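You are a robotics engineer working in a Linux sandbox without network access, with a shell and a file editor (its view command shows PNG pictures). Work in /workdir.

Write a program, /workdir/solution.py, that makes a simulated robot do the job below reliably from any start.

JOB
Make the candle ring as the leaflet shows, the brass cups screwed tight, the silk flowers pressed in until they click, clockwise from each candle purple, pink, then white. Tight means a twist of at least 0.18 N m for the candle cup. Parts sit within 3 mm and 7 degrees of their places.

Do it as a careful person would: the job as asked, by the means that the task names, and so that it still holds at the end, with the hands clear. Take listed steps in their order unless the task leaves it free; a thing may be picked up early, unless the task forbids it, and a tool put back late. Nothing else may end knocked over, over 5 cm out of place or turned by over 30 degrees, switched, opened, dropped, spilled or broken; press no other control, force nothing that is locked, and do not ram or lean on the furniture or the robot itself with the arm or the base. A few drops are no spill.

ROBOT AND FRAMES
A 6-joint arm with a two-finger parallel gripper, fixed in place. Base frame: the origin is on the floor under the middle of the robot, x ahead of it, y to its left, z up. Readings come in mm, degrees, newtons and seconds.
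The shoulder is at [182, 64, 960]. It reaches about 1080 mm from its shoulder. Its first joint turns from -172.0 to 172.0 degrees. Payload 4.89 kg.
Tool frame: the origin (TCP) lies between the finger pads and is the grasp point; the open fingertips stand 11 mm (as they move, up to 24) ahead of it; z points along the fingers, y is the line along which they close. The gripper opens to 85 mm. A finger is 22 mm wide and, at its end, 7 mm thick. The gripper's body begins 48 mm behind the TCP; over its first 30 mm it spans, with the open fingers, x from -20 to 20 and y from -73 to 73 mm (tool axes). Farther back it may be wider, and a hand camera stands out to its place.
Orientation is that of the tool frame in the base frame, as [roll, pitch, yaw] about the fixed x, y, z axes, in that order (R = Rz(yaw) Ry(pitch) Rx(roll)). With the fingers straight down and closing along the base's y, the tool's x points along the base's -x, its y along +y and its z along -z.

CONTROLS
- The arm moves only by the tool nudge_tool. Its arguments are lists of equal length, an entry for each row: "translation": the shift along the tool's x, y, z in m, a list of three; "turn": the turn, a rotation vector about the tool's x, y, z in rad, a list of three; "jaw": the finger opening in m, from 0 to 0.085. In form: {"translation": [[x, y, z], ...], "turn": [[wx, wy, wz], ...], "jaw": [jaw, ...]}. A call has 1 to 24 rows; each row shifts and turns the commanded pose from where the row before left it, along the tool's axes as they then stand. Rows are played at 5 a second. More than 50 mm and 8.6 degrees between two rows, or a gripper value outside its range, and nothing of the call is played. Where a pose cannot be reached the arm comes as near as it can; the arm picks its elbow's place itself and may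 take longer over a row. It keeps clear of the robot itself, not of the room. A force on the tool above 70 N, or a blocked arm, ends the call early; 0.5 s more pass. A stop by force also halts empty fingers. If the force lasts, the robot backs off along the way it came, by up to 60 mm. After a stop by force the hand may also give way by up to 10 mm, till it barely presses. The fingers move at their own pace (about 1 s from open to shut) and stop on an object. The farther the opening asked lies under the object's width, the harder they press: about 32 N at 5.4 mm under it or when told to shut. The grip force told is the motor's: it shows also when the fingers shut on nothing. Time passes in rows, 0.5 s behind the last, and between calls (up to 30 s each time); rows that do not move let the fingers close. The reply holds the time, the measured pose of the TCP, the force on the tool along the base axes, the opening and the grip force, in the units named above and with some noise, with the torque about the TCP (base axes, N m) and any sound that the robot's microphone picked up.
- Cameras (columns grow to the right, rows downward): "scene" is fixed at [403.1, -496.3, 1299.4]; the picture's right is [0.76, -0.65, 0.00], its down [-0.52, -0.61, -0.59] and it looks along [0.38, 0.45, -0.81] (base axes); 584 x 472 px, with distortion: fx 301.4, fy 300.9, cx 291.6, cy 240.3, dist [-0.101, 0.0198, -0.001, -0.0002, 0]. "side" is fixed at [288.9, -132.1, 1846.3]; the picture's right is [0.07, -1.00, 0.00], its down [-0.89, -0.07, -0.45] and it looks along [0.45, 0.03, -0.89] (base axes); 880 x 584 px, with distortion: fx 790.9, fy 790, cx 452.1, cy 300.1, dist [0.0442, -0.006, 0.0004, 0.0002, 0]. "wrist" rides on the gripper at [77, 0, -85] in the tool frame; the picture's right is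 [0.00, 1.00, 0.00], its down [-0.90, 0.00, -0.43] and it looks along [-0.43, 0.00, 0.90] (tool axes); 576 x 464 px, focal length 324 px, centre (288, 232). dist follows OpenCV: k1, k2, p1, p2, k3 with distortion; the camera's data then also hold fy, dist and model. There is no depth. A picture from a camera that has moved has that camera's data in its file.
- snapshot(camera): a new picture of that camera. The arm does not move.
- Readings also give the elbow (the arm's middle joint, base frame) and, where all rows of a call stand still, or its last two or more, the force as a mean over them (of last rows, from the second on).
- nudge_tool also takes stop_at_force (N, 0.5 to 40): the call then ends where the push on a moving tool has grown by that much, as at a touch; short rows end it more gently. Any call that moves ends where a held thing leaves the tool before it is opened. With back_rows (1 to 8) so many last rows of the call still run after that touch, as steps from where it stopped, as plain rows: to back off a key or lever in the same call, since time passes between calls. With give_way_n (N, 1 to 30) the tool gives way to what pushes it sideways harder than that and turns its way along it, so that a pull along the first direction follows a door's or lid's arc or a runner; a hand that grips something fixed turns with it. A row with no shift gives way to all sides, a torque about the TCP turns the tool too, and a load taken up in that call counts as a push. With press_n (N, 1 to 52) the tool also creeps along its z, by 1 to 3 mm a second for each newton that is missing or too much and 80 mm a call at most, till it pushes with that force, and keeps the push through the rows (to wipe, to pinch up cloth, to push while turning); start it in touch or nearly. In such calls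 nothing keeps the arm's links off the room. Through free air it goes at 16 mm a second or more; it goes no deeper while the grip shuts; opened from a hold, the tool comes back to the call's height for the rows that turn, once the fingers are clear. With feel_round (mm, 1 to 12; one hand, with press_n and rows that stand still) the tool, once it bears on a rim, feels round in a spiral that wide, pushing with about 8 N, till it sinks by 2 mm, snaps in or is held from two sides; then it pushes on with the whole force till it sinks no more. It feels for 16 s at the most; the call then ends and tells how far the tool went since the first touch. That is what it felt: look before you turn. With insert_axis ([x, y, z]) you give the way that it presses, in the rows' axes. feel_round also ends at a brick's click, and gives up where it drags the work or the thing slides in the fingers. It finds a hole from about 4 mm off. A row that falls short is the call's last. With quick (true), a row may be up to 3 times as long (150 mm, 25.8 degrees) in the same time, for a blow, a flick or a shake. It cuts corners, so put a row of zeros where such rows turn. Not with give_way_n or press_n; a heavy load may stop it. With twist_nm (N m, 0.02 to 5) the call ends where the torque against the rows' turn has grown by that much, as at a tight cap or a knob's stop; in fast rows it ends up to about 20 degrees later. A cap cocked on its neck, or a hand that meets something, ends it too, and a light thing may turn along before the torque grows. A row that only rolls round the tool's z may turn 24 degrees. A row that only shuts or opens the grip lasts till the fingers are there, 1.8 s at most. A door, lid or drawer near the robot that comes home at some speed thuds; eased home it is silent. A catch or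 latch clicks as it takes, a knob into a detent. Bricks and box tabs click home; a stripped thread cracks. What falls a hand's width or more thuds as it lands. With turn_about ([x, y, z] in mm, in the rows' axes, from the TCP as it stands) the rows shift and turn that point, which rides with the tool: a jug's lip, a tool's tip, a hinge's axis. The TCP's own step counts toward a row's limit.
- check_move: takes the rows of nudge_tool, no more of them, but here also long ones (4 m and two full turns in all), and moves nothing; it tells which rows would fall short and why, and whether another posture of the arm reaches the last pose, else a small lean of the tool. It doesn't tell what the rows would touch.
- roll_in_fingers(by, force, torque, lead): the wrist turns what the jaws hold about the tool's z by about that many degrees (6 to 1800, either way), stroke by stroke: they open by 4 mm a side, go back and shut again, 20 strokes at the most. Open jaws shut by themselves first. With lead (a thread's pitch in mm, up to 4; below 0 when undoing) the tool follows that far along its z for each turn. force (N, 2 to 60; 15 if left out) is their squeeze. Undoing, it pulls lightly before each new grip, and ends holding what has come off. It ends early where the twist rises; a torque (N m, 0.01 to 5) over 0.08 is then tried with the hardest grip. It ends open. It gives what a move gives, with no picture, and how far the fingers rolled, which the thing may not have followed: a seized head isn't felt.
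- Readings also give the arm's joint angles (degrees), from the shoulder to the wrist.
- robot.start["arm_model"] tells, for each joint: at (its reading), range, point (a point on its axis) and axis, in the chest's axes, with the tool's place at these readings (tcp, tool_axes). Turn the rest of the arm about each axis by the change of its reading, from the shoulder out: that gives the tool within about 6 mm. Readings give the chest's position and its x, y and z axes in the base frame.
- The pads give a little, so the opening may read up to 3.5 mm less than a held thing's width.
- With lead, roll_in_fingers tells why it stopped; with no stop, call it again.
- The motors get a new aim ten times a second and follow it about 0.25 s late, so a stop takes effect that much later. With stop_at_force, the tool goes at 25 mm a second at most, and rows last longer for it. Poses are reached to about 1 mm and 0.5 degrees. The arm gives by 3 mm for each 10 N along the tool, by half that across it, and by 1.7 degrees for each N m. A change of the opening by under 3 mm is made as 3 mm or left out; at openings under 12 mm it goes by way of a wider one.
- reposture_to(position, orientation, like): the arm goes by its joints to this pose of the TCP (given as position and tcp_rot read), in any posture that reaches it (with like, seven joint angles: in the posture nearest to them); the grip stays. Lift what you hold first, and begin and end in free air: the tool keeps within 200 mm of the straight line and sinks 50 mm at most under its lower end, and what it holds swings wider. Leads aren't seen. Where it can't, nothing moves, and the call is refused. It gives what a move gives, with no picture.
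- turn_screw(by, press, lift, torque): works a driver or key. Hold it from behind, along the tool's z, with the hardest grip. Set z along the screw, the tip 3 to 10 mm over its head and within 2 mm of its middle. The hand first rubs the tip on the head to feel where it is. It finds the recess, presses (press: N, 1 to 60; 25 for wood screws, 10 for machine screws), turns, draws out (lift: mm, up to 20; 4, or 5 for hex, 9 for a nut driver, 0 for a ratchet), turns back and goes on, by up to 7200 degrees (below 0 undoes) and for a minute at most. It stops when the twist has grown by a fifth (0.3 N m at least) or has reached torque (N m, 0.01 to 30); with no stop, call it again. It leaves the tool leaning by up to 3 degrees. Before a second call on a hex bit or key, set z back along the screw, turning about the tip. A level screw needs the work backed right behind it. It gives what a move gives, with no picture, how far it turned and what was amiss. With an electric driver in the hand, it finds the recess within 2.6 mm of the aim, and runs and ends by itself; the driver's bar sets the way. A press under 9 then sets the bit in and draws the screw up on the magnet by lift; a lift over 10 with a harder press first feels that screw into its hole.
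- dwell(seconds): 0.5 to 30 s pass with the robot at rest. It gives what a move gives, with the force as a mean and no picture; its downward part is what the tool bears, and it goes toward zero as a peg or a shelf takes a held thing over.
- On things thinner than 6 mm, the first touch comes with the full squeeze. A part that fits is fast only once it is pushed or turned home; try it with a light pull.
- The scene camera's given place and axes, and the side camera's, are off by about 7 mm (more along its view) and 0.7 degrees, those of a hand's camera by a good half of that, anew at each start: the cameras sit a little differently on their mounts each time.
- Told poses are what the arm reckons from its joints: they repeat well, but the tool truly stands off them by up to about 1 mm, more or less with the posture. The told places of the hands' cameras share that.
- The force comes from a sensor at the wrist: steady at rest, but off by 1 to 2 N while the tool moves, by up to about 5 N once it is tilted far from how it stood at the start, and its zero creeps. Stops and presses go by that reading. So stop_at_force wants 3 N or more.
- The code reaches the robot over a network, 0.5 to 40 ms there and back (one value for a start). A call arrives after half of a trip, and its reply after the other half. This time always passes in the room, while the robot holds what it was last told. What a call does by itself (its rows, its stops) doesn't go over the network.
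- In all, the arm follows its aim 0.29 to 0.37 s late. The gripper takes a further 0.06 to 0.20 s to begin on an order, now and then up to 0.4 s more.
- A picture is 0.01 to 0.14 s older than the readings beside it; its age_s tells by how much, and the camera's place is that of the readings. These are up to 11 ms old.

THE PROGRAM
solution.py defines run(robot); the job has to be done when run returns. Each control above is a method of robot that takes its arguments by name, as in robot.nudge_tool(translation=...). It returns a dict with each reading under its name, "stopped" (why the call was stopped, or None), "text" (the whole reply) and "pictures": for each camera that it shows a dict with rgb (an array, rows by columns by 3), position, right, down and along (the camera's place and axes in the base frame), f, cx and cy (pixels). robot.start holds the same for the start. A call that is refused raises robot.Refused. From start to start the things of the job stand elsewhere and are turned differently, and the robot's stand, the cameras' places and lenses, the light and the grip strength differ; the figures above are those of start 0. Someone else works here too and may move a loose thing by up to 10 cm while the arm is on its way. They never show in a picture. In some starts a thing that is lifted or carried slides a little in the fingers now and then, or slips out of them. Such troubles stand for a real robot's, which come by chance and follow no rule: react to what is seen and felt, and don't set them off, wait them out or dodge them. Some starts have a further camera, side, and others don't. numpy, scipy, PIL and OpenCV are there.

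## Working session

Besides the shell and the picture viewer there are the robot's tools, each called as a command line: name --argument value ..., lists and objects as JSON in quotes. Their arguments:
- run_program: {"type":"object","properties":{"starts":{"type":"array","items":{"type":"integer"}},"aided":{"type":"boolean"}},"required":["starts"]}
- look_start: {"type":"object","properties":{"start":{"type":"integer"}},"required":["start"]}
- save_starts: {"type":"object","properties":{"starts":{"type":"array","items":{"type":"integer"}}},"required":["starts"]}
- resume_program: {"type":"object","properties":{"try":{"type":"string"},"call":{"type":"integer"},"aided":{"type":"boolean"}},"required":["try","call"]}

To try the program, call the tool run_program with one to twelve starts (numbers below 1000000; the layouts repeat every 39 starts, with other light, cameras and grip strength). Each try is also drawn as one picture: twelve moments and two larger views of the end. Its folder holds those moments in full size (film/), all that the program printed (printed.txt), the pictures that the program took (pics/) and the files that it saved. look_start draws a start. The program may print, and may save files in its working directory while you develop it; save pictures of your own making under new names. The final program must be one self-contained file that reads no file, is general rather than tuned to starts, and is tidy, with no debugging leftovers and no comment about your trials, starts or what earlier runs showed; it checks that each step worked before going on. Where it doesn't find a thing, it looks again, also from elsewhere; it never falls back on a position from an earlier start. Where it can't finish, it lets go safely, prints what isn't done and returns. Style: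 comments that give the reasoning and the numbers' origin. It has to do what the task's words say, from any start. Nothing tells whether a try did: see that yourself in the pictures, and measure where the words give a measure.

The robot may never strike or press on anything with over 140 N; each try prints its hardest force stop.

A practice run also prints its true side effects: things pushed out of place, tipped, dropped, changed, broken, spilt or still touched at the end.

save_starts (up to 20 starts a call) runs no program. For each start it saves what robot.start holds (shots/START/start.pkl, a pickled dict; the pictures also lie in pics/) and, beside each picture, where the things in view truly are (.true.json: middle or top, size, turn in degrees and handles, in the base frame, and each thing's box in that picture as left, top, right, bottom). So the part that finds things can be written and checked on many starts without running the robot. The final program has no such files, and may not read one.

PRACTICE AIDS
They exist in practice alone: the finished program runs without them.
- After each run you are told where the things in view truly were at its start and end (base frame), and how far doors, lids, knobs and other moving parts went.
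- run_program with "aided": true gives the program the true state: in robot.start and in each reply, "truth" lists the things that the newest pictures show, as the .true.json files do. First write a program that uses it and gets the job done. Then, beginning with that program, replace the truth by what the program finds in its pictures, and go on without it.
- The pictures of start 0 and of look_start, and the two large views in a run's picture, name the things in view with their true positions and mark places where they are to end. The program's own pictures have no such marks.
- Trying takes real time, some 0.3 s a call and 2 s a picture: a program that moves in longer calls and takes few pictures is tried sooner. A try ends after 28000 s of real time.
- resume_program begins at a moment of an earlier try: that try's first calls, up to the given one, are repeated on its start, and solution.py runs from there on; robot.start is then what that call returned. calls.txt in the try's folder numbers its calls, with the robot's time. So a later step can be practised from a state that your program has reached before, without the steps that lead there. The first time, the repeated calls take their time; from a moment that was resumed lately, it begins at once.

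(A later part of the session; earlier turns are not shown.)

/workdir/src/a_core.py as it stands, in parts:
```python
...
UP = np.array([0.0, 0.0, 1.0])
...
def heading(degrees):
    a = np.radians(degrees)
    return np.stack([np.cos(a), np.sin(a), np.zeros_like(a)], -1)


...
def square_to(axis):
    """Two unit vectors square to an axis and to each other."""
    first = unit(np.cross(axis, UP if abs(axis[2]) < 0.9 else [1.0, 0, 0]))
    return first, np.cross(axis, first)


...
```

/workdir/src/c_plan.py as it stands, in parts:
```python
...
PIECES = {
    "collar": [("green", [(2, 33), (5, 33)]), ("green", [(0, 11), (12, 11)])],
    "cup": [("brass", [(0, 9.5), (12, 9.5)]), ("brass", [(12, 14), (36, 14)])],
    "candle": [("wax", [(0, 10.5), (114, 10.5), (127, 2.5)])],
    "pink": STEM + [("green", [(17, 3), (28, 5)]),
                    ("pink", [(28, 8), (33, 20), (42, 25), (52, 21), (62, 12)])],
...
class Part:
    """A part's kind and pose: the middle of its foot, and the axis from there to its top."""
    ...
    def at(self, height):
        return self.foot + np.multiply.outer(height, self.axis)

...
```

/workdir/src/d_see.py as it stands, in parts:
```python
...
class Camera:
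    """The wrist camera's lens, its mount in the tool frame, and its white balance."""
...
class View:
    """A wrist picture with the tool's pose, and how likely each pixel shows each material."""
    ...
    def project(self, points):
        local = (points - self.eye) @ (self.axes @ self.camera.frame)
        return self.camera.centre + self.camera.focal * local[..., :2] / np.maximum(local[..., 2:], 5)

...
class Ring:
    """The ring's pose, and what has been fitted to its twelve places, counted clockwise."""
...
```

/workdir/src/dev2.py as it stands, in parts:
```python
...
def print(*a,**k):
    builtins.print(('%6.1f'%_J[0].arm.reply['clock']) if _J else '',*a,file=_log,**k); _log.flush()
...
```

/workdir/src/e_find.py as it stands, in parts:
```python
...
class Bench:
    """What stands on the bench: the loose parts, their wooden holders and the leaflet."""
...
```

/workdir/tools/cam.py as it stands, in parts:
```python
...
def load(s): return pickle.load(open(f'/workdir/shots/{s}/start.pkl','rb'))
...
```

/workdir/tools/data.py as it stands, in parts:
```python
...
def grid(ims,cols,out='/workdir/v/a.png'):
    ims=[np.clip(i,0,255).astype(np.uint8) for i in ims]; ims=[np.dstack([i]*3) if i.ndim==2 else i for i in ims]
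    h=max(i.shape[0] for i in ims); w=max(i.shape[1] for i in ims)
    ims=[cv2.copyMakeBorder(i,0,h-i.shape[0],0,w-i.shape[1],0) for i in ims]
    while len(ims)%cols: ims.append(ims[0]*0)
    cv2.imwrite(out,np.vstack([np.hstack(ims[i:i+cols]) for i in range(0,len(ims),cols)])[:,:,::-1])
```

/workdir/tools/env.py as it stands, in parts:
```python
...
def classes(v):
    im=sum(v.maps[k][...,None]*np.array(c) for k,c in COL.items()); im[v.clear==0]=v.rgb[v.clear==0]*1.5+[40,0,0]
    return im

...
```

```bash
cd /workdir; cut -c1-260 runs/012_start0/log.txt
```

```text
  29.0 touch ([ -0.  -0. -90.] 4 4.00) -> True [754.7 -74.7 764.2] F[0.3, -0.5, 0.9] M[0.04, 0.0, 0.0] w0.0 ['stopped in row 12: the force on the tool changed by as much as was asked'] 
  32.2 touch ([ -0.  -0. -10.] 4 1.00) -> True [754.9 -74.9 764.2] F[0.2, -0.5, 0.4] M[0.08, 0.0, 0.01] w0.0 ['stopped in row 8: the force on the tool changed by as much as was asked'] 
  55.7 survey ((V V V V V V) ) -> None 
        collar 0.44<collar [652.1 322.1 739.9] t0.0 y0> 0.45<collar [616.6 169.6 739.9] t0.0 y0> 0.34<collar [884.1 345.1 739.9] t0.0 y0>
        cup 0.94<cup [726.6 209.6 753.9] t90.0 y180> 0.75<cup [992.2 206.8 753.9] t90.0 y100> 0.85<cup [985.5 300.7 753.9] t90.0 y-160>
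        pink 0.63<pink [ 916.1 -322.9  739.9] t0.0 y0> 0.70<pink [ 774.1 -542.9  739.9] t0.0 y0> 0.84<pink [ 584.6 -402.9  739.9] t0.0 y0>
        purple 0.75<purple [ 789.6 -440.9  745.9] t0.0 y0> 0.83<purple [ 622.1 -272.9  745.9] t0.0 y0> 0.89<purple [ 706.6 -355.9  745.9] t0.0 y0>
        white 0.89?<white [ 737.3 -270.   761.2] t50.0 y-174> 0.75<white [ 655.9 -512.7  796.6] t140.0 y100> 0.89<white [ 737.5 -272.9  761.2] t50.0 y180> 0.69?<white [ 659.4 -512.2  792.9] t135.0 y114>
        candle 0.64<candle [793.6 179.6 747.9] t0.0 y0> 0.62<candle [793.6 259.6 747.9] t0.0 y0> 0.66<candle [794.1 339.6 747.9] t0.0 y0> 0.00?<candle [ 699.1 -268.9  735.9] t0.0 y0> 0.64?<candle [793.1 180.1 747.9] t0.0 y0>
        holders [([702.0, -355.0], [217.0, 212.0]), ([787.0, 257.0], [222.0, 72.0])] leaflet True [3.5s]
  55.7 set_up () -> None ring [756.6 -55.4 739.9] 57.37 mount [ 75.3   2.3 -88. ] [10.7s]
  67.2 fit (collar [616.57 169.55 745.9 ] (V13 V14)) -> ([0.47 0.45] <collar [616.1 170.1 739.9] t0.0 y0>)  
  67.2 recentre (<collar [616.1 170.1 739.9] t0.0 y0> (V13 V14)) -> ([0.47 0.44] <collar [616.2 170.7 739.9] t0.0 y0>)  
  69.1 recentre (<collar [616.2 170.7 739.9] t0.0 y0> (V15)) -> ([0.45] <collar [616.3 170.5 739.9] t0.0 y0>)  
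  79.9 pick (<collar [616.2 170.7 739.9] t0.0 y0> <G sl0 w22>) -> None w21.3 held <collar [ 0.  -0.  32.6] t179.7 y90> 
  82.9 track (V16 0) -> [818.61  41.26 739.9 ] [756.7 -55.7] 57.43 
  82.9 gauge () -> 1.24 V16 held [-0.8  0.9 32.6] ax [  0.    0.3 -57.3] 
  85.3 hover (<collar [818.6  41.3 761.9] t0.0 y0> 52.00 ) -> <S 7.9 [817.7  42.2 794.5] z[ 0. -0. -1.]>  
  85.3 track (V17 0) -> [819.15  41.14 739.9 ] [757.2 -55.7] 57.40 
  93.6 touch ([ -0.  -0. -27.] 3.50 1.50) -> True [819.   41.9 794.5] F[0.4, -0.7, 0.8] M[0.09, -0.02, 0.0] w21.3 ['stopped in row 18: the force on the tool changed by as much as was asked'] 
  93.6 insert (0) -> True  
  93.6 unload () -> None [819.   41.9 794.5] F[0.4, -0.7, 0.8] M[0.09, -0.02, 0.0] w21.3 ['stopped in row 18: the force on the tool changed by as much as was asked'] 
  96.6 fit_part (collar 0) -> None  
 104.8 fit (collar [652.07 322.05 745.9 ] (V18 V19)) -> ([0.46 0.48] <collar [653.1 322.6 739.9] t0.0 y0>)  
 104.8 recentre (<collar [653.1 322.6 739.9] t0.0 y0> (V18 V19)) -> ([0.46 0.48] <collar [652.8 322.7 739.9] t0.0 y0>)  
 108.8 recentre (<collar [652.8 322.7 739.9] t0.0 y0> (V20)) -> ([0.48] <collar [652.9 322.5 739.9] t0.0 y0>)  
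 114.7  ! pick (<collar [652.8 322.7 739.9] t0.0 y0> <G sl0 w22>) the collar is not in the fingers as meant
 114.7  ! fit_part (collar 4) the collar is not in the fingers as meant
 114.7 Looking again: the collar is not in the fingers as meant.
 116.4 recover () -> None  
 136.2 track (V23 0) -> [818.87  40.98 739.9 ] [756.7 -55.8] 57.29 
 136.2 follow (V23) -> None  
 136.2 survey ((V21 V22 V23 V24 V25 V26) ) -> None 
        collar 0.47<collar [691.7 388.7 739.9] t0.0 y0> 0.42<collar [885.2 346.7 739.9] t0.0 y0>
        cup 0.95<cup [726.7 209.7 753.9] t90.0 y180> 0.82<cup [992.3 208.5 753.9] t90.0 y100> 0.94<cup [946.5 284.8 753.9] t90.0 y26>
        pink 0.70<pink [ 914.2 -323.3  739.9] t0.0 y0> 0.82<pink [ 584.2 -403.3  739.9] t0.0 y0> 0.75<pink [ 772.2 -543.3  739.9] t0.0 y0>
        purple 0.83<purple [ 787.2 -438.8  745.9] t0.0 y0> 0.82<purple [ 621.7 -273.3  745.9] t0.0 y0> 0.85<purple [ 704.7 -355.8  745.9] t0.0 y0>
        white 1.09<white [ 704.2 -273.8  745.9] t0.0 y0> 1.08?<white [ 703.2 -273.3  745.9] t0.0 y0> 0.70?<white [ 657.  -513.7  792.9] t135.0 y100> 0.71<white [ 656.5 -512.7  792.9] t135.0 y100> 0.25<white [ 879.3 -414.3  796.6] t140.0 y28>
        candle 0.68<candle [791.7 179.2 747.9] t0.0 y0> 0.66<candle [793.7 259.2 747.9] t0.0 y0> 0.59<candle [793.7 339.2 747.9] t0.0 y0>
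        holders [([703.0, -356.0], [217.0, 210.0]), ([790.0, 259.0], [222.0, 64.0])] leaflet True [3.4s]
 149.0 fit (collar [691.72 388.71 745.9 ] (V28 V29)) -> ([0.48 0.44] <collar [690.7 389.2 739.9] t0.0 y0>)  
 149.0 recentre (<collar [690.7 389.2 739.9] t0.0 y0> (V28 V29)) -> ([0.48 0.44] <collar [691.3 389.1 739.9] t0.0 y0>)  
 152.3 recentre (<collar [691.3 389.1 739.9] t0.0 y0> (V30)) -> ([0.47] <collar [691.2 388.9 739.9] t0.0 y0>)  
 163.2 pick (<collar [691.3 389.1 739.9] t0.0 y0> <G sl0 w22>) -> None w21.6 held <collar [-0.2 -0.  33.2] t179.5 y22> 
 168.0 track (V31 0) -> [818.6   41.15 739.9 ] [756.7 -55.8] 57.42 
 168.0 gauge () -> 0.94 V31 held [-1.1  0.4 33.2] ax [  0.5   0.2 -57.3] 
 170.2 hover (<collar [ 809.6 -157.8  761.9] t0.0 y0> 52.00 ) -> <S 9.6 [ 809.7 -158.7  795.1] z[-0. -0. -1.]>  
 170.2 track (V32 4) -> [ 809.17 -157.63  739.9 ] [756.1 -55.6] 57.46 
 179.4 touch ([ -0.  -0. -27.] 3.50 1.50) -> True [ 809.5 -158.6  795.1] F[0.0, -0.7, 1.2] M[0.09, -0.04, 0.01] w21.6 ['stopped in row 18: the force on the tool changed by as much as was asked'] 
 179.4 insert (4) -> True  
 179.4 unload () -> None [ 809.5 -158.6  795.1] F[0.0, -0.7, 1.2] M[0.09, -0.04, 0.01] w21.6 ['stopped in row 18: the force on the tool changed by as much as was asked'] 
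 182.4 fit_part (collar 4) -> None  
 190.9 fit (collar [885.22 346.71 745.9 ] (V33 V34)) -> ([0.46 0.45] <collar [884.7 347.2 739.9] t0.0 y0>)  
 190.9 recentre (<collar [884.7 347.2 739.9] t0.0 y0> (V33 V34)) -> ([0.46 0.45] <collar [884.6 346.6 739.9] t0.0 y0>)  
 193.2 recentre (<collar [884.6 346.6 739.9] t0.0 y0> (V35)) -> ([0.48] <collar [884.9 346.2 739.9] t0.0 y0>)  
 207.3 pick (<collar [884.6 346.6 739.9] t0.0 y0> <G sl0 w22>) -> None w21.3 held <collar [ 0.3  0.  33.5] t179.6 y-45> 
 210.9 track (V36 0) -> [818.91  41.8  739.9 ] [756.8 -55. ] 57.32 
 210.9 gauge () -> 0.53 V36 held [-0.1  0.4 33.5] ax [  0.3  -0.3 -57.3] 
 213.1 hover (<collar [641.9 -49.6 761.9] t0.0 y0> 52.00 ) -> <S 10.5 [641.8 -49.9 795.4] z[-0.  0. -1.]>  
 213.1 track (V37 8) -> [642.1  -49.62 739.9 ] [757.  -54.7] 57.46 
 220.3 touch ([ -0.  -0. -27.] 3.50 1.50) -> True [642.2 -50.1 795.2] F[0.3, -0.1, 0.5] M[0.0, 0.02, 0.0] w21.3 ['stopped in row 18: the force on the tool changed by as much as was asked'] 
 220.3 insert (8) -> True  
 220.3 unload () -> None [642.2 -50.1 795.2] F[0.3, -0.1, 0.5] M[0.0, 0.02, 0.0] w21.3 ['stopped in row 18: the force on the tool changed by as much as was asked'] 
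 223.3 fit_part (collar 8) -> None  
 231.1 fit (cup [708.72 209.71 753.9 ] (V38 V39)) -> ([0.98 0.96] <cup [725.7 212.7 753.9] t90.0 y-177>)  
 231.1 regrasp (<cup [725.7 212.7 753.9] t90.0 y-177> <cup [818.8  42.2 773.9] t0.0 y0> ([681.99 210.29 739.9 ] [681.99 285.29 739.9 ] [756.99 -59.71 739.9 ] [651.99 135.29 739.9 ]) ) -> (<G sl-54 w28> <cup [682.  210.3 739.9] t0.0 y0>)  
 236.9 recentre (<cup [725.7 212.7 753.9] t90.0 y-177> (V40)) -> ([0.98] <cup [727.2 212.4 753.9] t90.0 y-177>)  
 247.7 pick (<cup [725.7 212.7 753.9] t90.0 y-177> <G sl-54 w28>) -> None w27.9 held <cup [-19.2  -0.   32.9] t126.2 y0> 
 253.3 hover (<cup [682.  210.3 739.9] t0.0 y0> 30 ) -> <S 25.2 [674.4 223.5 774.8] z[ 0.4 -0.7 -0.6]>  
 257.3 touch ([ -0.  -0. -34.] 3 1.50) -> True [674.4 222.8 774.5] F[0.7, -0.5, 1.8] M[0.16, 0.09, -0.03] w27.9 ['stopped in row 13: the force on the tool changed by as much as was asked'] 
 261.1 put_down (<cup [682.  210.3 739.9] t0.0 y0>) -> <cup [682.  209.4 739.7] t0.3 y117>  
 267.2 fit (cup [682.   209.53 757.7 ] (V41 V42)) -> ([0.99 0.92] <cup [682.  209.5 739.9] t0.0 y0>)  
 269.4 recentre (<cup [682.  209.5 739.9] t0.0 y0> (V43)) -> ([0.96] <cup [681.5 210.  739.9] t0.0 y0>)  
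 281.3 pick (<cup [682.  209.5 739.9] t0.0 y0> <G sl0 w28>) -> None w27.9 held <cup [ 0.1 -0.  39.1] t179.9 y45> 
 284.1 track (V44 0) -> [818.63  41.21 739.9 ] [756.7 -55.7] 57.44 
 284.1 gauge () -> 0.56 V44 held [ 0.1  0.5 39.1] ax [ -2.1   0.1 -57.3] 
 286.3 hover (<cup [818.6  41.2 773.9] t0.0 y0> 40.00 ) -> <S 49.2 [819.9  40.3 813. ] z[-0.  0. -1.]>  
 286.3 track (V45 0) -> [819.05  40.51 739.9 ] [756.7 -56.1] 57.15 
 294.4 touch ([ -0.  -0. -15.] 3.50 1.50) -> True [820.4  39.8 817.1] F[-0.5, 0.2, -1.8] M[0.01, -0.13, 0.02] w27.9 ['stopped in row 7: the force on the tool changed by as much as was asked'] 
 294.4 insert (0) -> True  
 351.3    reply [820.7  39.7 815.7] F[0.2, -0.5, 0.1] M[0.06, 0.01, -0.01] w42.0 ['fingers rolled: 900.0', 'strokes: 6']
 402.6    reply [820.   40.3 815.8] F[0.7, -0.9, -0.1] M[0.14, 0.08, 0.0] w42.9 ['fingers rolled: 505.0', 'strokes: 6', 'stopped: the twist at the wrist rose to the torque asked for']
 402.6 screw_tight () -> None  
 405.2 fit_part (cup 0) -> None  [1.8s]
 411.4 fit (cup [962.72 292.71 753.9 ] (V46 V47)) -> ([0.98 0.97] <cup [947.2 287.2 753.9] t90.0 y23>)  
 411.4 regrasp (<cup [947.2 287.2 753.9] t90.0 y23> <cup [ 809.2 -158.4  773.9] t0.0 y0> ([681.68 208.9  739.9 ] [756.68 -61.1  739.9 ] [681.68 283.9  739.9 ] [651.68 133.9  739.9 ]) ) -> (<G sl102 w28> <cup [663.7 208.9 753.9] t90.0 y0>)  [2.3s]
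 417.8 recentre (<cup [947.2 287.2 753.9] t90.0 y23> (V48)) -> ([0.98] <cup [946.9 287.4 753.9] t90.0 y23>)  
 430.9 pick (<cup [947.2 287.2 753.9] t90.0 y23> <G sl102 w28>) -> None w27.9 held <cup [23.6 -0.  14.6] t78.4 y180> 
 435.0 hover (<cup [663.7 208.9 753.9] t90.0 y0> 30 ) -> <S 48.5 [683.9 208.9 773. ] z[ 0.2 -0.  -1. ]>  
 439.1 touch ([ -0.  -0. -34.] 3 1.50) -> True [683.5 209.4 772.7] F[0.1, -0.4, 0.9] M[0.04, -0.03, 0.01] w27.9 ['stopped in row 13: the force on the tool changed by as much as was asked'] 
 442.9 put_down (<cup [663.7 208.9 753.9] t90.0 y0>) -> <cup [663.3 209.4 753.6] t90.0 y-0>  
 448.2 fit (cup [681.28 209.4  753.6 ] (V49 V50)) -> ([0.97 0.97] <cup [663.3 214.7 753.9] t90.0 y-1>)  
 448.2 regrasp (<cup [663.3 214.7 753.9] t90.0 y-1> <cup [ 809.2 -158.4  773.9] t0.0 y0> ([681.68 208.9  739.9 ] [681.68 283.9  739.9 ] [756.68 -61.1  739.9 ] [651.68 133.9  739.9 ]) ) -> (<G sl-90 w36> <cup [690.7 193.3 753.9] t90.0 y120>)  [5.0s]
 460.4 recentre (<cup [663.3 214.7 753.9] t90.0 y-1> (V51)) -> ([0.99] <cup [663.3 214.2 753.9] t90.0 y-1>)  
 471.4 pick (<cup [663.3 214.7 753.9] t90.0 y-1> <G sl-90 w36>) -> None w36.0 held <cup [-0.1 18.  18. ] t90.0 y-90> 
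 480.6 hover (<cup [690.7 193.3 753.9] t90.0 y120> 30 ) -> <S 41.9 [677.7 206.6 771.3] z[ 0.2  0.1 -1. ]>  
 484.6 touch ([ -0.  -0. -34.] 3 1.50) -> True [678.  206.3 771.4] F[0.4, -0.6, 1.1] M[0.08, 0.04, 0.03] w35.7 ['stopped in row 13: the force on the tool changed by as much as was asked'] 
 488.6 put_down (<cup [690.7 193.3 753.9] t90.0 y120>) -> <cup [691. 193. 754.] t90.0 y120>  
 495.1 fit (cup [681.96 208.6  753.99] (V52 V53)) -> ([0.7  0.99] <cup [689.4 191.7 753.9] t90.0 y122>)  
 495.1 regrasp (<cup [689.4 191.7 753.9] t90.0 y122> <cup [ 809.2 -158.4  773.9] t0.0 y0> ([681.68 208.9  739.9 ] [681.68 283.9  739.9 ] [756.68 -61.1  739.9 ] [651.68 133.9  739.9 ]) ) -> (<G sl48 w28> <cup [681.7 208.9 739.9] t0.0 y0>)  
 505.2 recentre (<cup [689.4 191.7 753.9] t90.0 y122> (V54)) -> ([0.99] <cup [688.4 192.  753.9] t90.0 y122>)  
 516.0 pick (<cup [689.4 191.7 753.9] t90.0 y122> <G sl48 w28>) -> None w27.3 held <cup [17.9  0.  34.6] t132.0 y-180> 
 521.1 hover (<cup [681.7 208.9 739.9] t0.0 y0> 30 ) -> <S 19.0 [674.8 197.  776.3] z[ 0.4  0.6 -0.7]>  
 525.0 touch ([ -0.  -0. -34.] 3 1.50) -> True [675.5 197.5 776.7] F[0.0, -0.3, 1.8] M[-0.05, 0.08, 0.0] w27.3 ['stopped in row 12: the force on the tool changed by as much as was asked'] 
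 528.9 put_down (<cup [681.7 208.9 739.9] t0.0 y0>) -> <cup [682.4 209.4 740.3] t0.1 y-138>  
 535.1 fit (cup [682.33 209.41 758.29] (V55 V56)) -> ([0.94 0.99] <cup [682.8 209.9 739.9] t0.0 y0>)  
 538.9 recentre (<cup [682.8 209.9 739.9] t0.0 y0> (V57)) -> ([0.95] <cup [682.6 210.2 739.9] t0.0 y0>)  
 551.8 pick (<cup [682.8 209.9 739.9] t0.0 y0> <G sl0 w28>) -> None w27.3 held <cup [ 0.8  0.  40.1] t179.5 y-169> 
 554.6 track (V58 0) -> [819.65  40.75 739.9 ] [757.1 -55.8] 57.07 
 554.6 gauge () -> 0.75 V58 held [ 0.7  0.8 40.1] ax [ -3.5  -0.1 -57.2] 
 556.8 hover (<cup [ 809.5 -158.2  773.9] t0.0 y0> 40.00 ) -> <S 50.3 [ 810.6 -159.7  814. ] z[-0.   0.1 -1. ]>  
 556.8 track (V59 4) -> [ 809.14 -158.51  739.9 ] [756.6 -56.2] 57.20 
 562.6 touch ([ -0.  -0. -15.] 3.50 1.50) -> True [ 810.2 -159.7  817.9] F[-0.3, -0.7, 0.7] M[0.14, -0.02, 0.0] w27.3 ['stopped in row 7: the force on the tool changed by as much as was asked'] 
 562.6 insert (4) -> True  
 622.4    reply [ 810.6 -160.3  817.2] F[0.5, -0.4, 0.3] M[0.06, 0.06, 0.0] w41.7 ['fingers rolled: 900.0', 'strokes: 6']
 675.3    reply [ 810.1 -160.   816.9] F[0.1, -0.7, 0.1] M[0.11, 0.0, -0.02] w41.7 ['fingers rolled: 530.0', 'strokes: 6', 'stopped: the twist at the wrist rose to the torque asked for']
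 675.3 screw_tight () -> None  
 677.9 fit_part (cup 4) -> None  [10.2s]
 685.0 fit (cup [989.22 226.21 753.9 ] (V60 V61)) -> ([0.83 0.88] <cup [994.8 208.2 753.9] t90.0 y103>)  
 685.0 regrasp (<cup [994.8 208.2 753.9] t90.0 y103> <cup [641.7 -50.6 773.9] t0.0 y0> ([681.58 208.77 739.9 ] [756.58 -61.23 739.9 ] [681.58 283.77 739.9 ] [651.58 133.77 739.9 ]) ) -> (<G sl90 w28> <cup [663.6 208.8 753.9] t90.0 y0>)  [3.1s]
 693.9 recentre (<cup [994.8 208.2 753.9] t90.0 y103> (V62)) -> ([0.98] <cup [994.  208.2 753.9] t90.0 y103>)  
 706.8 pick (<cup [994.8 208.2 753.9] t90.0 y103> <G sl90 w28>) -> None w27.3 held <cup [24.   0.1 19.1] t89.8 y-180> 
 712.4 hover (<cup [663.6 208.8 753.9] t90.0 y0> 30 ) -> <S 27.9 [687.5 208.8 773. ] z[ 0. -0. -1.]>  
 716.4 touch ([ -0.  -0. -34.] 3 1.50) -> True [688.1 208.3 772.6] F[0.5, -0.9, 0.8] M[0.12, 0.03, 0.0] w27.3 ['stopped in row 12: the force on the tool changed by as much as was asked'] 
 720.3 put_down (<cup [663.6 208.8 753.9] t90.0 y0>) -> <cup [664.2 208.3 753.4] t90.0 y0>  
 726.0 fit (cup [682.16 208.27 753.45] (V63 V64)) -> ([0.98 0.98] <cup [664.2 207.3 753.9] t90.0 y0>)  
 726.0 regrasp (<cup [664.2 207.3 753.9] t90.0 y0> <cup [641.7 -50.6 773.9] t0.0 y0> ([681.58 208.77 739.9 ] [681.58 283.77 739.9 ] [756.58 -61.23 739.9 ] [651.58 133.77 739.9 ]) ) -> (<G sl-90 w36> <cup [690.6 193.2 753.9] t90.0 y120>)  [4.6s]
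 738.3 recentre (<cup [664.2 207.3 753.9] t90.0 y0> (V65)) -> ([0.99] <cup [663.7 207.3 753.9] t90.0 y0>)  
 747.9 pick (<cup [664.2 207.3 753.9] t90.0 y0> <G sl-90 w36>) -> None w36.0 held <cup [ 0.1 18.  18. ] t90.0 y-90> 
 757.0 hover (<cup [690.6 193.2 753.9] t90.0 y120> 30 ) -> <S 42.2 [677.5 206.4 771.2] z[ 0.2  0.1 -1. ]>  
 761.0 touch ([ -0.  -0. -34.] 3 1.50) -> True [677.6 206.5 771.2] F[0.8, -0.3, 0.4] M[0.04, 0.1, 0.04] w36.0 ['stopped in row 13: the force on the tool changed by as much as was asked'] 
 764.9 put_down (<cup [690.6 193.2 753.9] t90.0 y120>) -> <cup [690.7 193.2 753.9] t90.1 y120>  
 771.5 fit (cup [681.72 208.83 753.87] (V66 V67)) -> ([0.83 0.98] <cup [684.9 190.3 753.9] t90.0 y121>)  
 771.5 regrasp (<cup [684.9 190.3 753.9] t90.0 y121> <cup [641.7 -50.6 773.9] t0.0 y0> ([681.58 208.77 739.9 ] [681.58 283.77 739.9 ] [756.58 -61.23 739.9 ] [651.58 133.77 739.9 ]) ) -> (<G sl48 w28> <cup [681.6 208.8 739.9] t0.0 y0>)  
 781.5 recentre (<cup [684.9 190.3 753.9] t90.0 y121> (V68)) -> ([0.99] <cup [684.4 189.8 753.9] t90.0 y121>)  
 795.9 pick (<cup [684.9 190.3 753.9] t90.0 y121> <G sl48 w28>) -> None w27.3 held <cup [18.2  0.1 34.2] t132.0 y-180> 
 800.8 hover (<cup [681.6 208.8 739.9] t0.0 y0> 30 ) -> <S 18.9 [674.9 197.3 776.3] z[ 0.4  0.6 -0.7]>  
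 804.8 touch ([ -0.  -0. -34.] 3 1.50) -> True [674.9 197.  776.3] F[1.3, -0.1, 1.3] M[0.0, 0.09, 0.1] w27.3 ['stopped in row 13: the force on the tool changed by as much as was asked'] 
 808.8 put_down (<cup [681.6 208.8 739.9] t0.0 y0>) -> <cup [681.6 208.5 739.9] t0.1 y-30>  
 815.5 fit (cup [681.6  208.49 757.9 ] (V69 V70)) -> ([0.95 0.98] <cup [681.6 209.  739.9] t0.0 y0>)  
 818.4 recentre (<cup [681.6 209.  739.9] t0.0 y0> (V71)) -> ([0.93] <cup [680.6 209.  739.9] t0.0 y0>)  
 832.4 pick (<cup [681.6 209.  739.9] t0.0 y0> <G sl0 w28>) -> None w27.3 held <cup [-0.9 -0.  40.2] t179.9 y0> 
 835.2 track (V72 0) -> [820.04  39.92 739.9 ] [757.5 -56.6] 57.03 
 835.2 gauge () -> 0.56 V72 held [-1.   0.6 40.2] ax [ -2.5   0.4 -57.2] 
 837.5 hover (<cup [642.6 -50.6 773.9] t0.0 y0> 40.00 ) -> <S 50.9 [644.4 -52.8 814. ] z[-0.  0. -1.]>  
 837.5 track (V73 8) -> [642.87 -49.84 739.9 ] [757.7 -55.7] 57.10 
 843.4 touch ([ -0.  -0. -15.] 3.50 1.50) -> True [644.5 -52.2 818.1] F[0.9, -0.2, 0.1] M[0.05, 0.17, 0.02] w27.3 ['stopped in row 8: the force on the tool changed by as much as was asked'] 
 843.4 insert (8) -> True  
 902.0    reply [644.4 -51.5 817.1] F[1.2, -0.4, -0.9] M[0.06, 0.18, 0.0] w41.7 ['fingers rolled: 900.0', 'strokes: 6']
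 953.6    reply [644.1 -50.6 816.9] F[1.0, -0.4, -0.4] M[0.05, 0.15, -0.01] w41.7 ['fingers rolled: 530.0', 'strokes: 6', 'stopped: the twist at the wrist rose to the torque asked for']
 953.6 screw_tight () -> None  
 956.2 fit_part (cup 8) -> None  [10.7s]
 963.3 fit (pink [ 584.22 -403.29  781.9 ] (V74 V75)) -> ([0.84 0.85] <pink [ 585.2 -402.3  739.9] t0.0 y0>)  
 968.5 recentre (<pink [ 585.2 -402.3  739.9] t0.0 y0> (V76)) -> ([0.73] <pink [ 585.7 -401.3  739.9] t0.0 y0>)  
 980.0 pick (<pink [ 585.2 -402.3  739.9] t0.0 y0> <G sl30 w52>) -> None w52.5 held <pink [21.3  0.  45.9] t150.0 y-180> 
 984.6 track (V77 0) -> [820.71  40.07 739.9 ] [757.9 -56.3] 56.91 
 984.6 gauge () -> 1.06 V77 held [20.3  0.  46.3] ax [-29.2   5.2 -49. ] 
 987.4 hover (<pink [872.8 -62.5 763.9] t0.0 y0> 46.00 ) -> <S 49.3 [877.2 -68.8 813.9] z[-0.1  0.5 -0.9]>  
 987.4 track (V78 2) -> [872.62 -63.13 739.9 ] [757.6 -56.5] 56.80 
 991.9 touch ([ -0.  -0. -21.] 3.50 1.50) -> True [877.1 -69.4 827.1] F[1.1, 0.0, 1.0] M[0.02, 0.1, 0.05] w52.5 ['stopped in row 6: the force on the tool changed by as much as was asked'] 
 995.9    reply [876.7 -68.3 814.2] F[0.3, 0.4, 1.1] M[0.03, 0.0, 0.03] w52.5 ['the tool went since the first touch: [0.1, 0.9, -12.8]', 'heard: snap', 'stopped in row 2: it sank and bears again, or is held from two sides']
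 995.9 feel_for_hole (4 9) -> None [876.7 -68.3 814.2] F[0.3, 0.4, 1.1] M[0.03, 0.0, 0.03] w52.5 ['the tool went since the first touch: [0.1, 0.9, -12.8]', 'heard: snap', 'stopped in row 2: it sank and bears again, or is held from two sides'] 
 995.9 insert (2) -> True  
 997.0 unload () -> None [876.7 -68.3 814.2] F[0.6, -0.7, -2.9] M[0.04, 0.04, 0.06] w52.5 [] 
 997.0 press_home () -> True  
1000.0 fit_part (pink 2) -> None  
1007.5 fit (pink [ 772.22 -543.29  781.9 ] (V79 V80)) -> ([0.81 0.72] <pink [ 773.2 -540.8  739.9] t0.0 y0>)  
1014.5 recentre (<pink [ 773.2 -540.8  739.9] t0.0 y0> (V81)) -> ([0.59] <pink [ 773.2 -543.3  739.9] t0.0 y0>)  
1024.9 pick (<pink [ 773.2 -540.8  739.9] t0.0 y0> <G sl30 w52>) -> None w53.1 held <pink [20.6  0.1 45.7] t150.1 y-180> 
1028.7 track (V82 0) -> [820.8   40.38 739.9 ] [758.1 -56. ] 56.98 
1028.7 gauge () -> 2.06 V82 held [20.6 -1.9 45.7] ax [-30.8   2.4 -48.3] 
1031.6 hover (<pink [ 695.5 -152.5  763.9] t0.0 y0> 46.00 ) -> <S 43.8 [ 696.7 -145.3  813.6] z[-0.1 -0.5 -0.8]>  
1031.6 track (V83 6) -> [ 695.05 -152.36  739.9 ] [758.3 -56.3] 56.68 
1035.2 touch ([ -0.  -0. -21.] 3.50 1.50) -> True [ 696.1 -145.6  824.7] F[2.0, -1.2, -0.4] M[0.03, 0.18, -0.13] w53.1 ['stopped in row 7: the force on the tool changed by as much as was asked'] 
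1038.4    reply [ 696.4 -146.4  814. ] F[2.1, -2.3, 1.9] M[0.28, 0.27, -0.16] w53.1 ['the tool went since the first touch: [0.0, -0.6, -0.9]', 'heard: snap', 'stopped in row 2: it sank and bears again, or is held from two sides']
1038.4 feel_for_hole (4 9) -> None [ 696.4 -146.4  814. ] F[2.1, -2.3, 1.9] M[0.28, 0.27, -0.16] w53.1 ['the tool went since the first touch: [0.0, -0.6, -0.9]', 'heard: snap', 'stopped in row 2: it sank and bears again, or is held from two sides'] 
1038.4 insert (6) -> True  
1038.4 unload () -> None [ 696.4 -146.4  814. ] F[2.1, -2.3, 1.9] M[0.28, 0.27, -0.16] w53.1 ['the tool went since the first touch: [0.0, -0.6, -0.9]', 'heard: snap', 'stopped in row 2: it sank and bears again, or is held from two sides'] 
1038.4 press_home () -> True  
1041.5 fit_part (pink 6) -> None  
1048.1 fit (pink [ 914.22 -323.29  781.9 ] (V84 V85)) -> ([0.82 0.76] <pink [ 914.7 -323.3  739.9] t0.0 y0>)  
1052.8 recentre (<pink [ 914.7 -323.3  739.9] t0.0 y0> (V86)) -> ([0.68] <pink [ 914.5 -325.3  739.9] t0.0 y0>)  
1060.7 pick (<pink [ 914.7 -323.3  739.9] t0.0 y0> <G sl30 w52>) -> None w49.2 held <pink [20.8  0.2 46.3] t150.2 y-179> 
1063.7 track (V87 0) -> [820.66  39.99 739.9 ] [757.8 -56.3] 56.84 
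1063.7 gauge () -> 1.52 V87 held [21.7  1.3 45.9] ax [-31.   -0.3 -48.2] 
1066.6 hover (<pink [705.8  46.3 763.9] t0.0 y0> 46.00 ) -> <S 52.3 [700.4  50.2 814.3] z[ 0.4 -0.4 -0.8]>  
1066.6 track (V88 10) -> [706.44  46.43 739.9 ] [758.5 -56.1] 56.93 
1071.5 touch ([ -0.  -0. -21.] 3.50 1.50) -> True [701.6  49.7 816.1] F[1.5, -1.4, 3.0] M[0.15, 0.14, 0.0] w49.2 ['stopped in row 14: the force on the tool changed by as much as was asked'] 
1071.5 insert (10) -> True  
1074.2    reply [702.   49.2 813.9] F[1.5, -2.4, 1.8] M[0.26, 0.05, 0.05] w49.2 ['heard: snap', 'stopped in row 11: the force on the tool changed by as much as was asked']
1074.2 touch ([ -0.  -0. -20.] 13.80 1.00) -> True [702.   49.2 813.9] F[1.5, -2.4, 1.8] M[0.26, 0.05, 0.05] w49.2 ['heard: snap', 'stopped in row 11: the force on the tool changed by as much as was asked'] 
1074.2 unload () -> None [702.   49.2 813.9] F[1.5, -2.4, 1.8] M[0.26, 0.05, 0.05] w49.2 ['heard: snap', 'stopped in row 11: the force on the tool changed by as much as was asked'] 
1074.2 press_home () -> True  
1077.2 fit_part (pink 10) -> None  
1083.9 fit (purple [ 621.72 -273.29  773.9 ] (V89 V90)) -> ([0.73 0.69] <purple [ 622.7 -273.3  745.9] t0.0 y0>)  
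1088.4 recentre (<purple [ 622.7 -273.3  745.9] t0.0 y0> (V91)) -> ([0.84] <purple [ 626.  -277.5  745.9] t0.0 y0>)  
1088.4  ! pick (<purple [ 622.7 -273.3  745.9] t0.0 y0> <G sl30 w52>) the purple is not where it was
1088.4  ! fit_part (purple 1) the purple is not where it was
1088.4 Looking again: the purple is not where it was.
1090.2 recover () -> None  
1109.5 track (V94 0) -> [820.33  39.91 739.9 ] [757.5 -56.4] 56.87 
1109.5 follow (V94) -> None  
1109.5 survey ((V92 V93 V94 V95 V96 V97) ) -> None 
        purple 0.78<purple [ 788.  -439.4  745.9] t0.0 y0> 0.84<purple [ 622.5 -273.9  745.9] t0.0 y0> 0.89<purple [ 705.5 -356.4  745.9] t0.0 y0>
        white 0.71?<white [ 658.9 -512.6  792.9] t135.0 y112> 0.74?<white [ 703.  -273.9  745.9] t0.0 y0> 0.75<white [ 703.5 -273.9  745.9] t0.0 y0> 0.77<white [ 655.7 -509.9  796.6] t140.0 y102> 0.09?<white [ 879.  -415.7  796.6] t140.0 y30>
        candle 0.62<candle [792.5 178.6 747.9] t0.0 y0> 0.51<candle [790.5 257.1 747.9] t0.0 y0> 0.56<candle [790.  338.6 747.9] t0.0 y0> 0.03?<candle [ 700.  -273.9  735.9] t0.0 y0> 0.46?<candle [793.  180.1 739.9] t0.0 y0>
        holders [([702.0, -354.0], [217.0, 212.0]), ([785.0, 257.0], [225.0, 72.0])] leaflet True [2.7s]
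1120.3 fit (purple [ 622.48 -273.89  773.9 ] (V99 V100)) -> ([0.73 0.77] <purple [ 623.  -270.9  745.9] t0.0 y0>)  
1125.1 recentre (<purple [ 623.  -270.9  745.9] t0.0 y0> (V101)) -> ([0.84] <purple [ 626.  -278.9  745.9] t0.0 y0>)  
1125.1  ! pick (<purple [ 623.  -270.9  745.9] t0.0 y0> <G sl30 w52>) the purple is not where it was
1125.1  ! fit_part (purple 1) the purple is not where it was
1125.1 Looking again: the purple is not where it was.
1126.9 recover () -> None  
1148.0 track (V104 0) -> [820.47  39.58 739.9 ] [757.5 -56.7] 56.82 
1148.0 follow (V104) -> None  
1148.0 survey ((V102 V103 V104 V105 V106 V107) ) -> None 
        purple 0.83<purple [ 788.  -437.2  745.9] t0.0 y0> 0.79<purple [ 620.5 -273.7  745.9] t0.0 y0> 0.84<purple [ 705.  -356.7  745.9] t0.0 y0>
        white 1.10?<white [ 705.  -274.2  745.9] t0.0 y0> 1.11<white [ 703.5 -273.7  745.9] t0.0 y0> 0.75<white [ 658.4 -513.4  792.9] t135.0 y106> 0.72?<white [ 656.8 -513.6  792.9] t135.0 y100> 0.21<white [ 881.5 -418.2  796.6] t140.0 y42>
        candle 0.67<candle [792.5 178.8 747.9] t0.0 y0> 0.62<candle [794.5 260.8 747.9] t0.0 y0> 0.62<candle [792.5 340.8 747.9] t0.0 y0>
        holders [([704.0, -354.0], [209.0, 217.0]), ([791.0, 259.0], [225.0, 67.0])] leaflet True [2.4s]
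1158.5 fit (purple [ 620.53 -273.67  773.9 ] (V109 V110)) -> ([0.76 0.75] <purple [ 623.5 -271.2  745.9] t0.0 y0>)  
1163.3 recentre (<purple [ 623.5 -271.2  745.9] t0.0 y0> (V111)) -> ([0.84] <purple [ 626.  -278.2  745.9] t0.0 y0>)  
1163.3  ! pick (<purple [ 623.5 -271.2  745.9] t0.0 y0> <G sl30 w52>) the purple is not where it was
1163.3  ! fit_part (purple 1) the purple is not where it was
1163.3 Looking again: the purple is not where it was.
1165.1 recover () -> None  
1183.4 track (V114 0) -> [820.59  39.31 739.9 ] [757.6 -56.9] 56.80 
1183.4 follow (V114) -> None  
1183.4 survey ((V112 V113 V114 V115 V116 V117) ) -> None 
        purple 0.74<purple [ 788.1 -439.9  745.9] t0.0 y0> 0.83<purple [ 622.6 -274.4  745.9] t0.0 y0> 0.87<purple [ 705.6 -356.9  745.9] t0.0 y0>
        white 0.69<white [ 660.  -513.   790.2] t130.0 y112> 0.73?<white [ 703.1 -274.4  745.9] t0.0 y0> 0.66?<white [ 663.3 -515.4  785.1] t120.0 y114> 0.75<white [ 703.6 -273.9  745.9] t0.0 y0> 0.32<white [1037.4   78.6  741.7] t60.0 y180>
        candle 0.59<candle [794.6 180.6 747.9] t0.0 y0> 0.55<candle [794.6 260.6 747.9] t0.0 y0> 0.54<candle [790.1 338.1 747.9] t0.0 y0> 0.35?<candle [792.1 340.1 739.9] t0.0 y0>
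        holders [([703.0, -356.0], [214.0, 212.0]), ([785.0, 258.0], [222.0, 72.0])] leaflet True [2.8s]
1194.3 fit (purple [ 622.63 -274.42  773.9 ] (V119 V120)) -> ([0.75 0.76] <purple [ 623.6 -270.4  745.9] t0.0 y0>)  
1198.9 recentre (<purple [ 623.6 -270.4  745.9] t0.0 y0> (V121)) -> ([0.82] <purple [ 625.1 -278.2  745.9] t0.0 y0>)  
1198.9  ! pick (<purple [ 623.6 -270.4  745.9] t0.0 y0> <G sl30 w52>) the purple is not where it was
1198.9  ! fit_part (purple 1) the purple is not where it was
1198.9 Looking again: the purple is not where it was.
1200.7 recover () -> None  
1220.0 track (V124 0) -> [820.35  39.97 739.9 ] [757.6 -56.4] 56.93 
1220.0 follow (V124) -> None  
1220.0 survey ((V122 V123 V124 V125 V126 V127) ) -> None 
        purple 0.82<purple [ 788.1 -437.4  745.9] t0.0 y0> 0.80<purple [ 622.6 -273.9  745.9] t0.0 y0> 0.84<purple [ 705.1 -356.4  745.9] t0.0 y0>
        white 1.12<white [ 703.1 -273.9  745.9] t0.0 y0> 1.11?<white [ 703.6 -273.4  745.9] t0.0 y0> 0.71<white [ 658.5 -513.6  792.9] t135.0 y106> 0.20<white [ 885.8 -421.3  796.6] t140.0 y60> 0.68?<white [ 659.9 -513.9  790.2] t130.0 y112>
        candle 0.66<candle [792.6 179.1 747.9] t0.0 y0> 0.58<candle [794.6 261.1 747.9] t0.0 y0> 0.61<candle [792.6 338.6 747.9] t0.0 y0> 0.33?<candle [ 699.1 -277.4  735.9] t0.0 y0>
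        holders [([704.0, -354.0], [217.0, 210.0]), ([789.0, 259.0], [222.0, 64.0])] leaflet True [2.7s]
1230.8 fit (purple [ 622.61 -273.9   773.9 ] (V129 V130)) -> ([0.77 0.74] <purple [ 623.6 -270.9  745.9] t0.0 y0>)  
1235.6 recentre (<purple [ 623.6 -270.9  745.9] t0.0 y0> (V131)) -> ([0.83] <purple [ 625.6 -277.9  745.9] t0.0 y0>)  
1235.6  ! pick (<purple [ 623.6 -270.9  745.9] t0.0 y0> <G sl30 w52>) the purple is not where it was
1235.6  ! fit_part (purple 1) the purple is not where it was
1235.6 Looking again: the purple is not where it was.
1237.4 recover () -> None  
1255.6 track (V134 0) -> [820.26  39.96 739.9 ] [757.5 -56.4] 56.90 
1255.6 follow (V134) -> None  
1255.6 survey ((V132 V133 V134 V135 V136 V137) ) -> None 
        purple 0.78<purple [ 788.  -439.4  745.9] t0.0 y0> 0.86<purple [ 622.5 -273.9  745.9] t0.0 y0> 0.89<purple [ 705.5 -356.4  745.9] t0.0 y0>
        white 0.69<white [ 658.8 -512.6  792.9] t135.0 y112> 0.66<white [ 703.  -273.9  745.9] t0.0 y0> 0.66?<white [ 703.  -273.9  745.9] t0.0 y0> 0.54?<white [ 664.2 -515.9  779.3] t110.0 y120> 0.05?<white [ 886.4 -421.8  803.1] t150.0 y68>
        candle 0.63<candle [792.5 178.6 747.9] t0.0 y0> 0.59<candle [792.5 258.6 747.9] t0.0 y0> 0.54<candle [790.5 338.6 747.9] t0.0 y0> 0.46?<candle [793.  180.1 739.9] t0.0 y0> 0.03?<candle [ 698.5 -273.9  735.9] t0.0 y0>
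        holders [([702.0, -356.0], [212.0, 212.0]), ([786.0, 257.0], [225.0, 74.0])] leaflet True [2.5s]
1266.2 fit (purple [ 622.45 -273.88  773.9 ] (V139 V140)) -> ([0.76 0.73] <purple [ 624.  -270.4  745.9] t0.0 y0>)  
1270.9 recentre (<purple [ 624.  -270.4  745.9] t0.0 y0> (V141)) -> ([0.83] <purple [ 625.7 -278.9  745.9] t0.0 y0>)  
1270.9  ! pick (<purple [ 624.  -270.4  745.9] t0.0 y0> <G sl30 w52>) the purple is not where it was
1270.9  ! fit_part (purple 1) the purple is not where it was
1270.9 Looking again: the purple is not where it was.
1272.7 recover () -> None  
1274.0 Not fitted: purple at place 1, purple at place 5, purple at place 9, white at place 3, white at place 7, white at place 11, candle at place 0, candle at place 4, candle at place 8
```

```bash
cd /workdir; cat tools/data.py; cat >> tools/env.py <<'EOF'

def dump(run,n):
    """View of a dev2 dump; .d = the dict, .ring, .bench, .held"""
    d=pickle.load(open(f'/workdir/runs/{run}/v{n:03d}.pkl','rb'))
    c=Camera.__new__(Camera); c.focal=np.array([324.5,324.5]); c.centre=np.array([288.,232.]); 
    if 'focal' in d: c.focal,c.centre=d['focal'],d['centre']
    c.place,c.frame,c.grey=d['place'],d['frame'],d['grey']
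    v=View(c,cv2.imdecode(d['png'],1),d['p'],d['axes'],d['width']); v.d=d; v.n=n
    v.held=None if d['held'] is None else Part(*d['held'])
    v.ring=v.bench=None
    if d['ring'] is not None:
        v.ring=Ring(d['ring'][0]); v.ring.yaw=d['ring'][1]; v.ring.fitted=d['ring'][2]
    if d['bench'] is not None:
        b=v.bench=Bench(v.ring); b.parts=[Part(*p) for p in d['bench'][0]]; b.holders,b.leaflet,b.extent=d['bench'][1:4]
    return v
def crop(v,part,size=300,im=None,draw=True,half=None):
    """zoomed crop round a part with its outline"""
    im=(v.rgb if im is None else im).clip(0,255).astype(np.uint8)
    c=v.project(part.at(part.length/2)); r=half or max(part.length,60)*0.75*v.camera.focal[0]/max((part.middle-v.eye)@(v.axes@v.camera.frame)[:,2],20)
    s=size/2/r; M=np.array([[s,0,size/2-s*c[0]],[0,s,size/2-s*c[1]]])
    out=cv2.warpAffine(im,M,(size,size),flags=cv2.INTER_CUBIC)
    if draw:
        circle=heading(np.arange(0,360,10)); F=np.array([*square_to(part.axis),part.axis])
        for m,piece in PIECES[part.kind]:
            pts=np.vstack([r_*circle+h*UP for h,r_ in piece])@F+part.foot
            px=v.project(pts)@M[:,:2].T+M[:,2]
            cv2.polylines(out,[cv2.convexHull((px*8).round().astype(np.int32))],True,(0,255,255),1,cv2.LINE_AA,3)
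    cv2.putText(out,str(getattr(v,'n','')),(3,14),0,0.5,(255,0,0),1)
    return out
EOF
cat > /tmp/a.py <<'EOF'
exec(open('/workdir/tools/env.py').read())
R='012_start0'
import json
print(json.load(open('/workdir/start0/pics/000_wrist.json')))
ims=[]
P=Part('purple',[622.6,-274.0,745.9])
for n in (89,90,91,99,100,101):
    v=dump(R,n); ims.append(crop(v,P))
for n in (89,90,91,99,100,101):
    v=dump(R,n); ims.append(crop(v,P,im=classes(v)))
grid(ims,6)
EOF
python /tmp/a.py; python - <<'EOF'
import json,glob
for t in json.load(open(glob.glob('/workdir/shots/0/pics/*side*.true.json')[0])) : print(t) if isinstance(t,dict) and ('chrys' in t['name'] or 'rose' in t['name']) else None
EOF
```

```text
import pickle,glob,numpy as np,cv2
np.set_printoptions(precision=2,suppress=True,linewidth=200)
FILES=sorted(glob.glob('/workdir/runs/011_start*/data.pkl'),key=lambda f:int(f.split('start')[1].split('/')[0]))
def each():
    for f in FILES: yield int(f.split('start')[1].split('/')[0]),pickle.load(open(f,'rb'))
def proj(d,v,X):
    c=(np.asarray(X,float)-(v['p']+v['axes']@d['place']))@(v['axes']@d['frame'])
    return 324.5*c[...,:2]/c[...,2:]+[288,232]
def grid(ims,cols,out='/workdir/v/a.png'):
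    ims=[np.clip(i,0,255).astype(np.uint8) for i in ims]; ims=[np.dstack([i]*3) if i.ndim==2 else i for i in ims]
    h=max(i.shape[0] for i in ims); w=max(i.shape[1] for i in ims)
    ims=[cv2.copyMakeBorder(i,0,h-i.shape[0],0,w-i.shape[1],0) for i in ims]
    while len(ims)%cols: ims.append(ims[0]*0)
    cv2.imwrite(out,np.vstack([np.hstack(ims[i:i+cols]) for i in range(0,len(ims),cols)])[:,:,::-1])
{'position': [298.3, -315.1, 1092.1], 'right': [0.0014, 1.0, -0.001], 'down': [0.9025, -0.0009, 0.4307], 'along': [0.4307, -0.0015, -0.9025], 'f': 324.5, 'cx': 288.0, 'cy': 232.0, 'age_s': 0.091}
```

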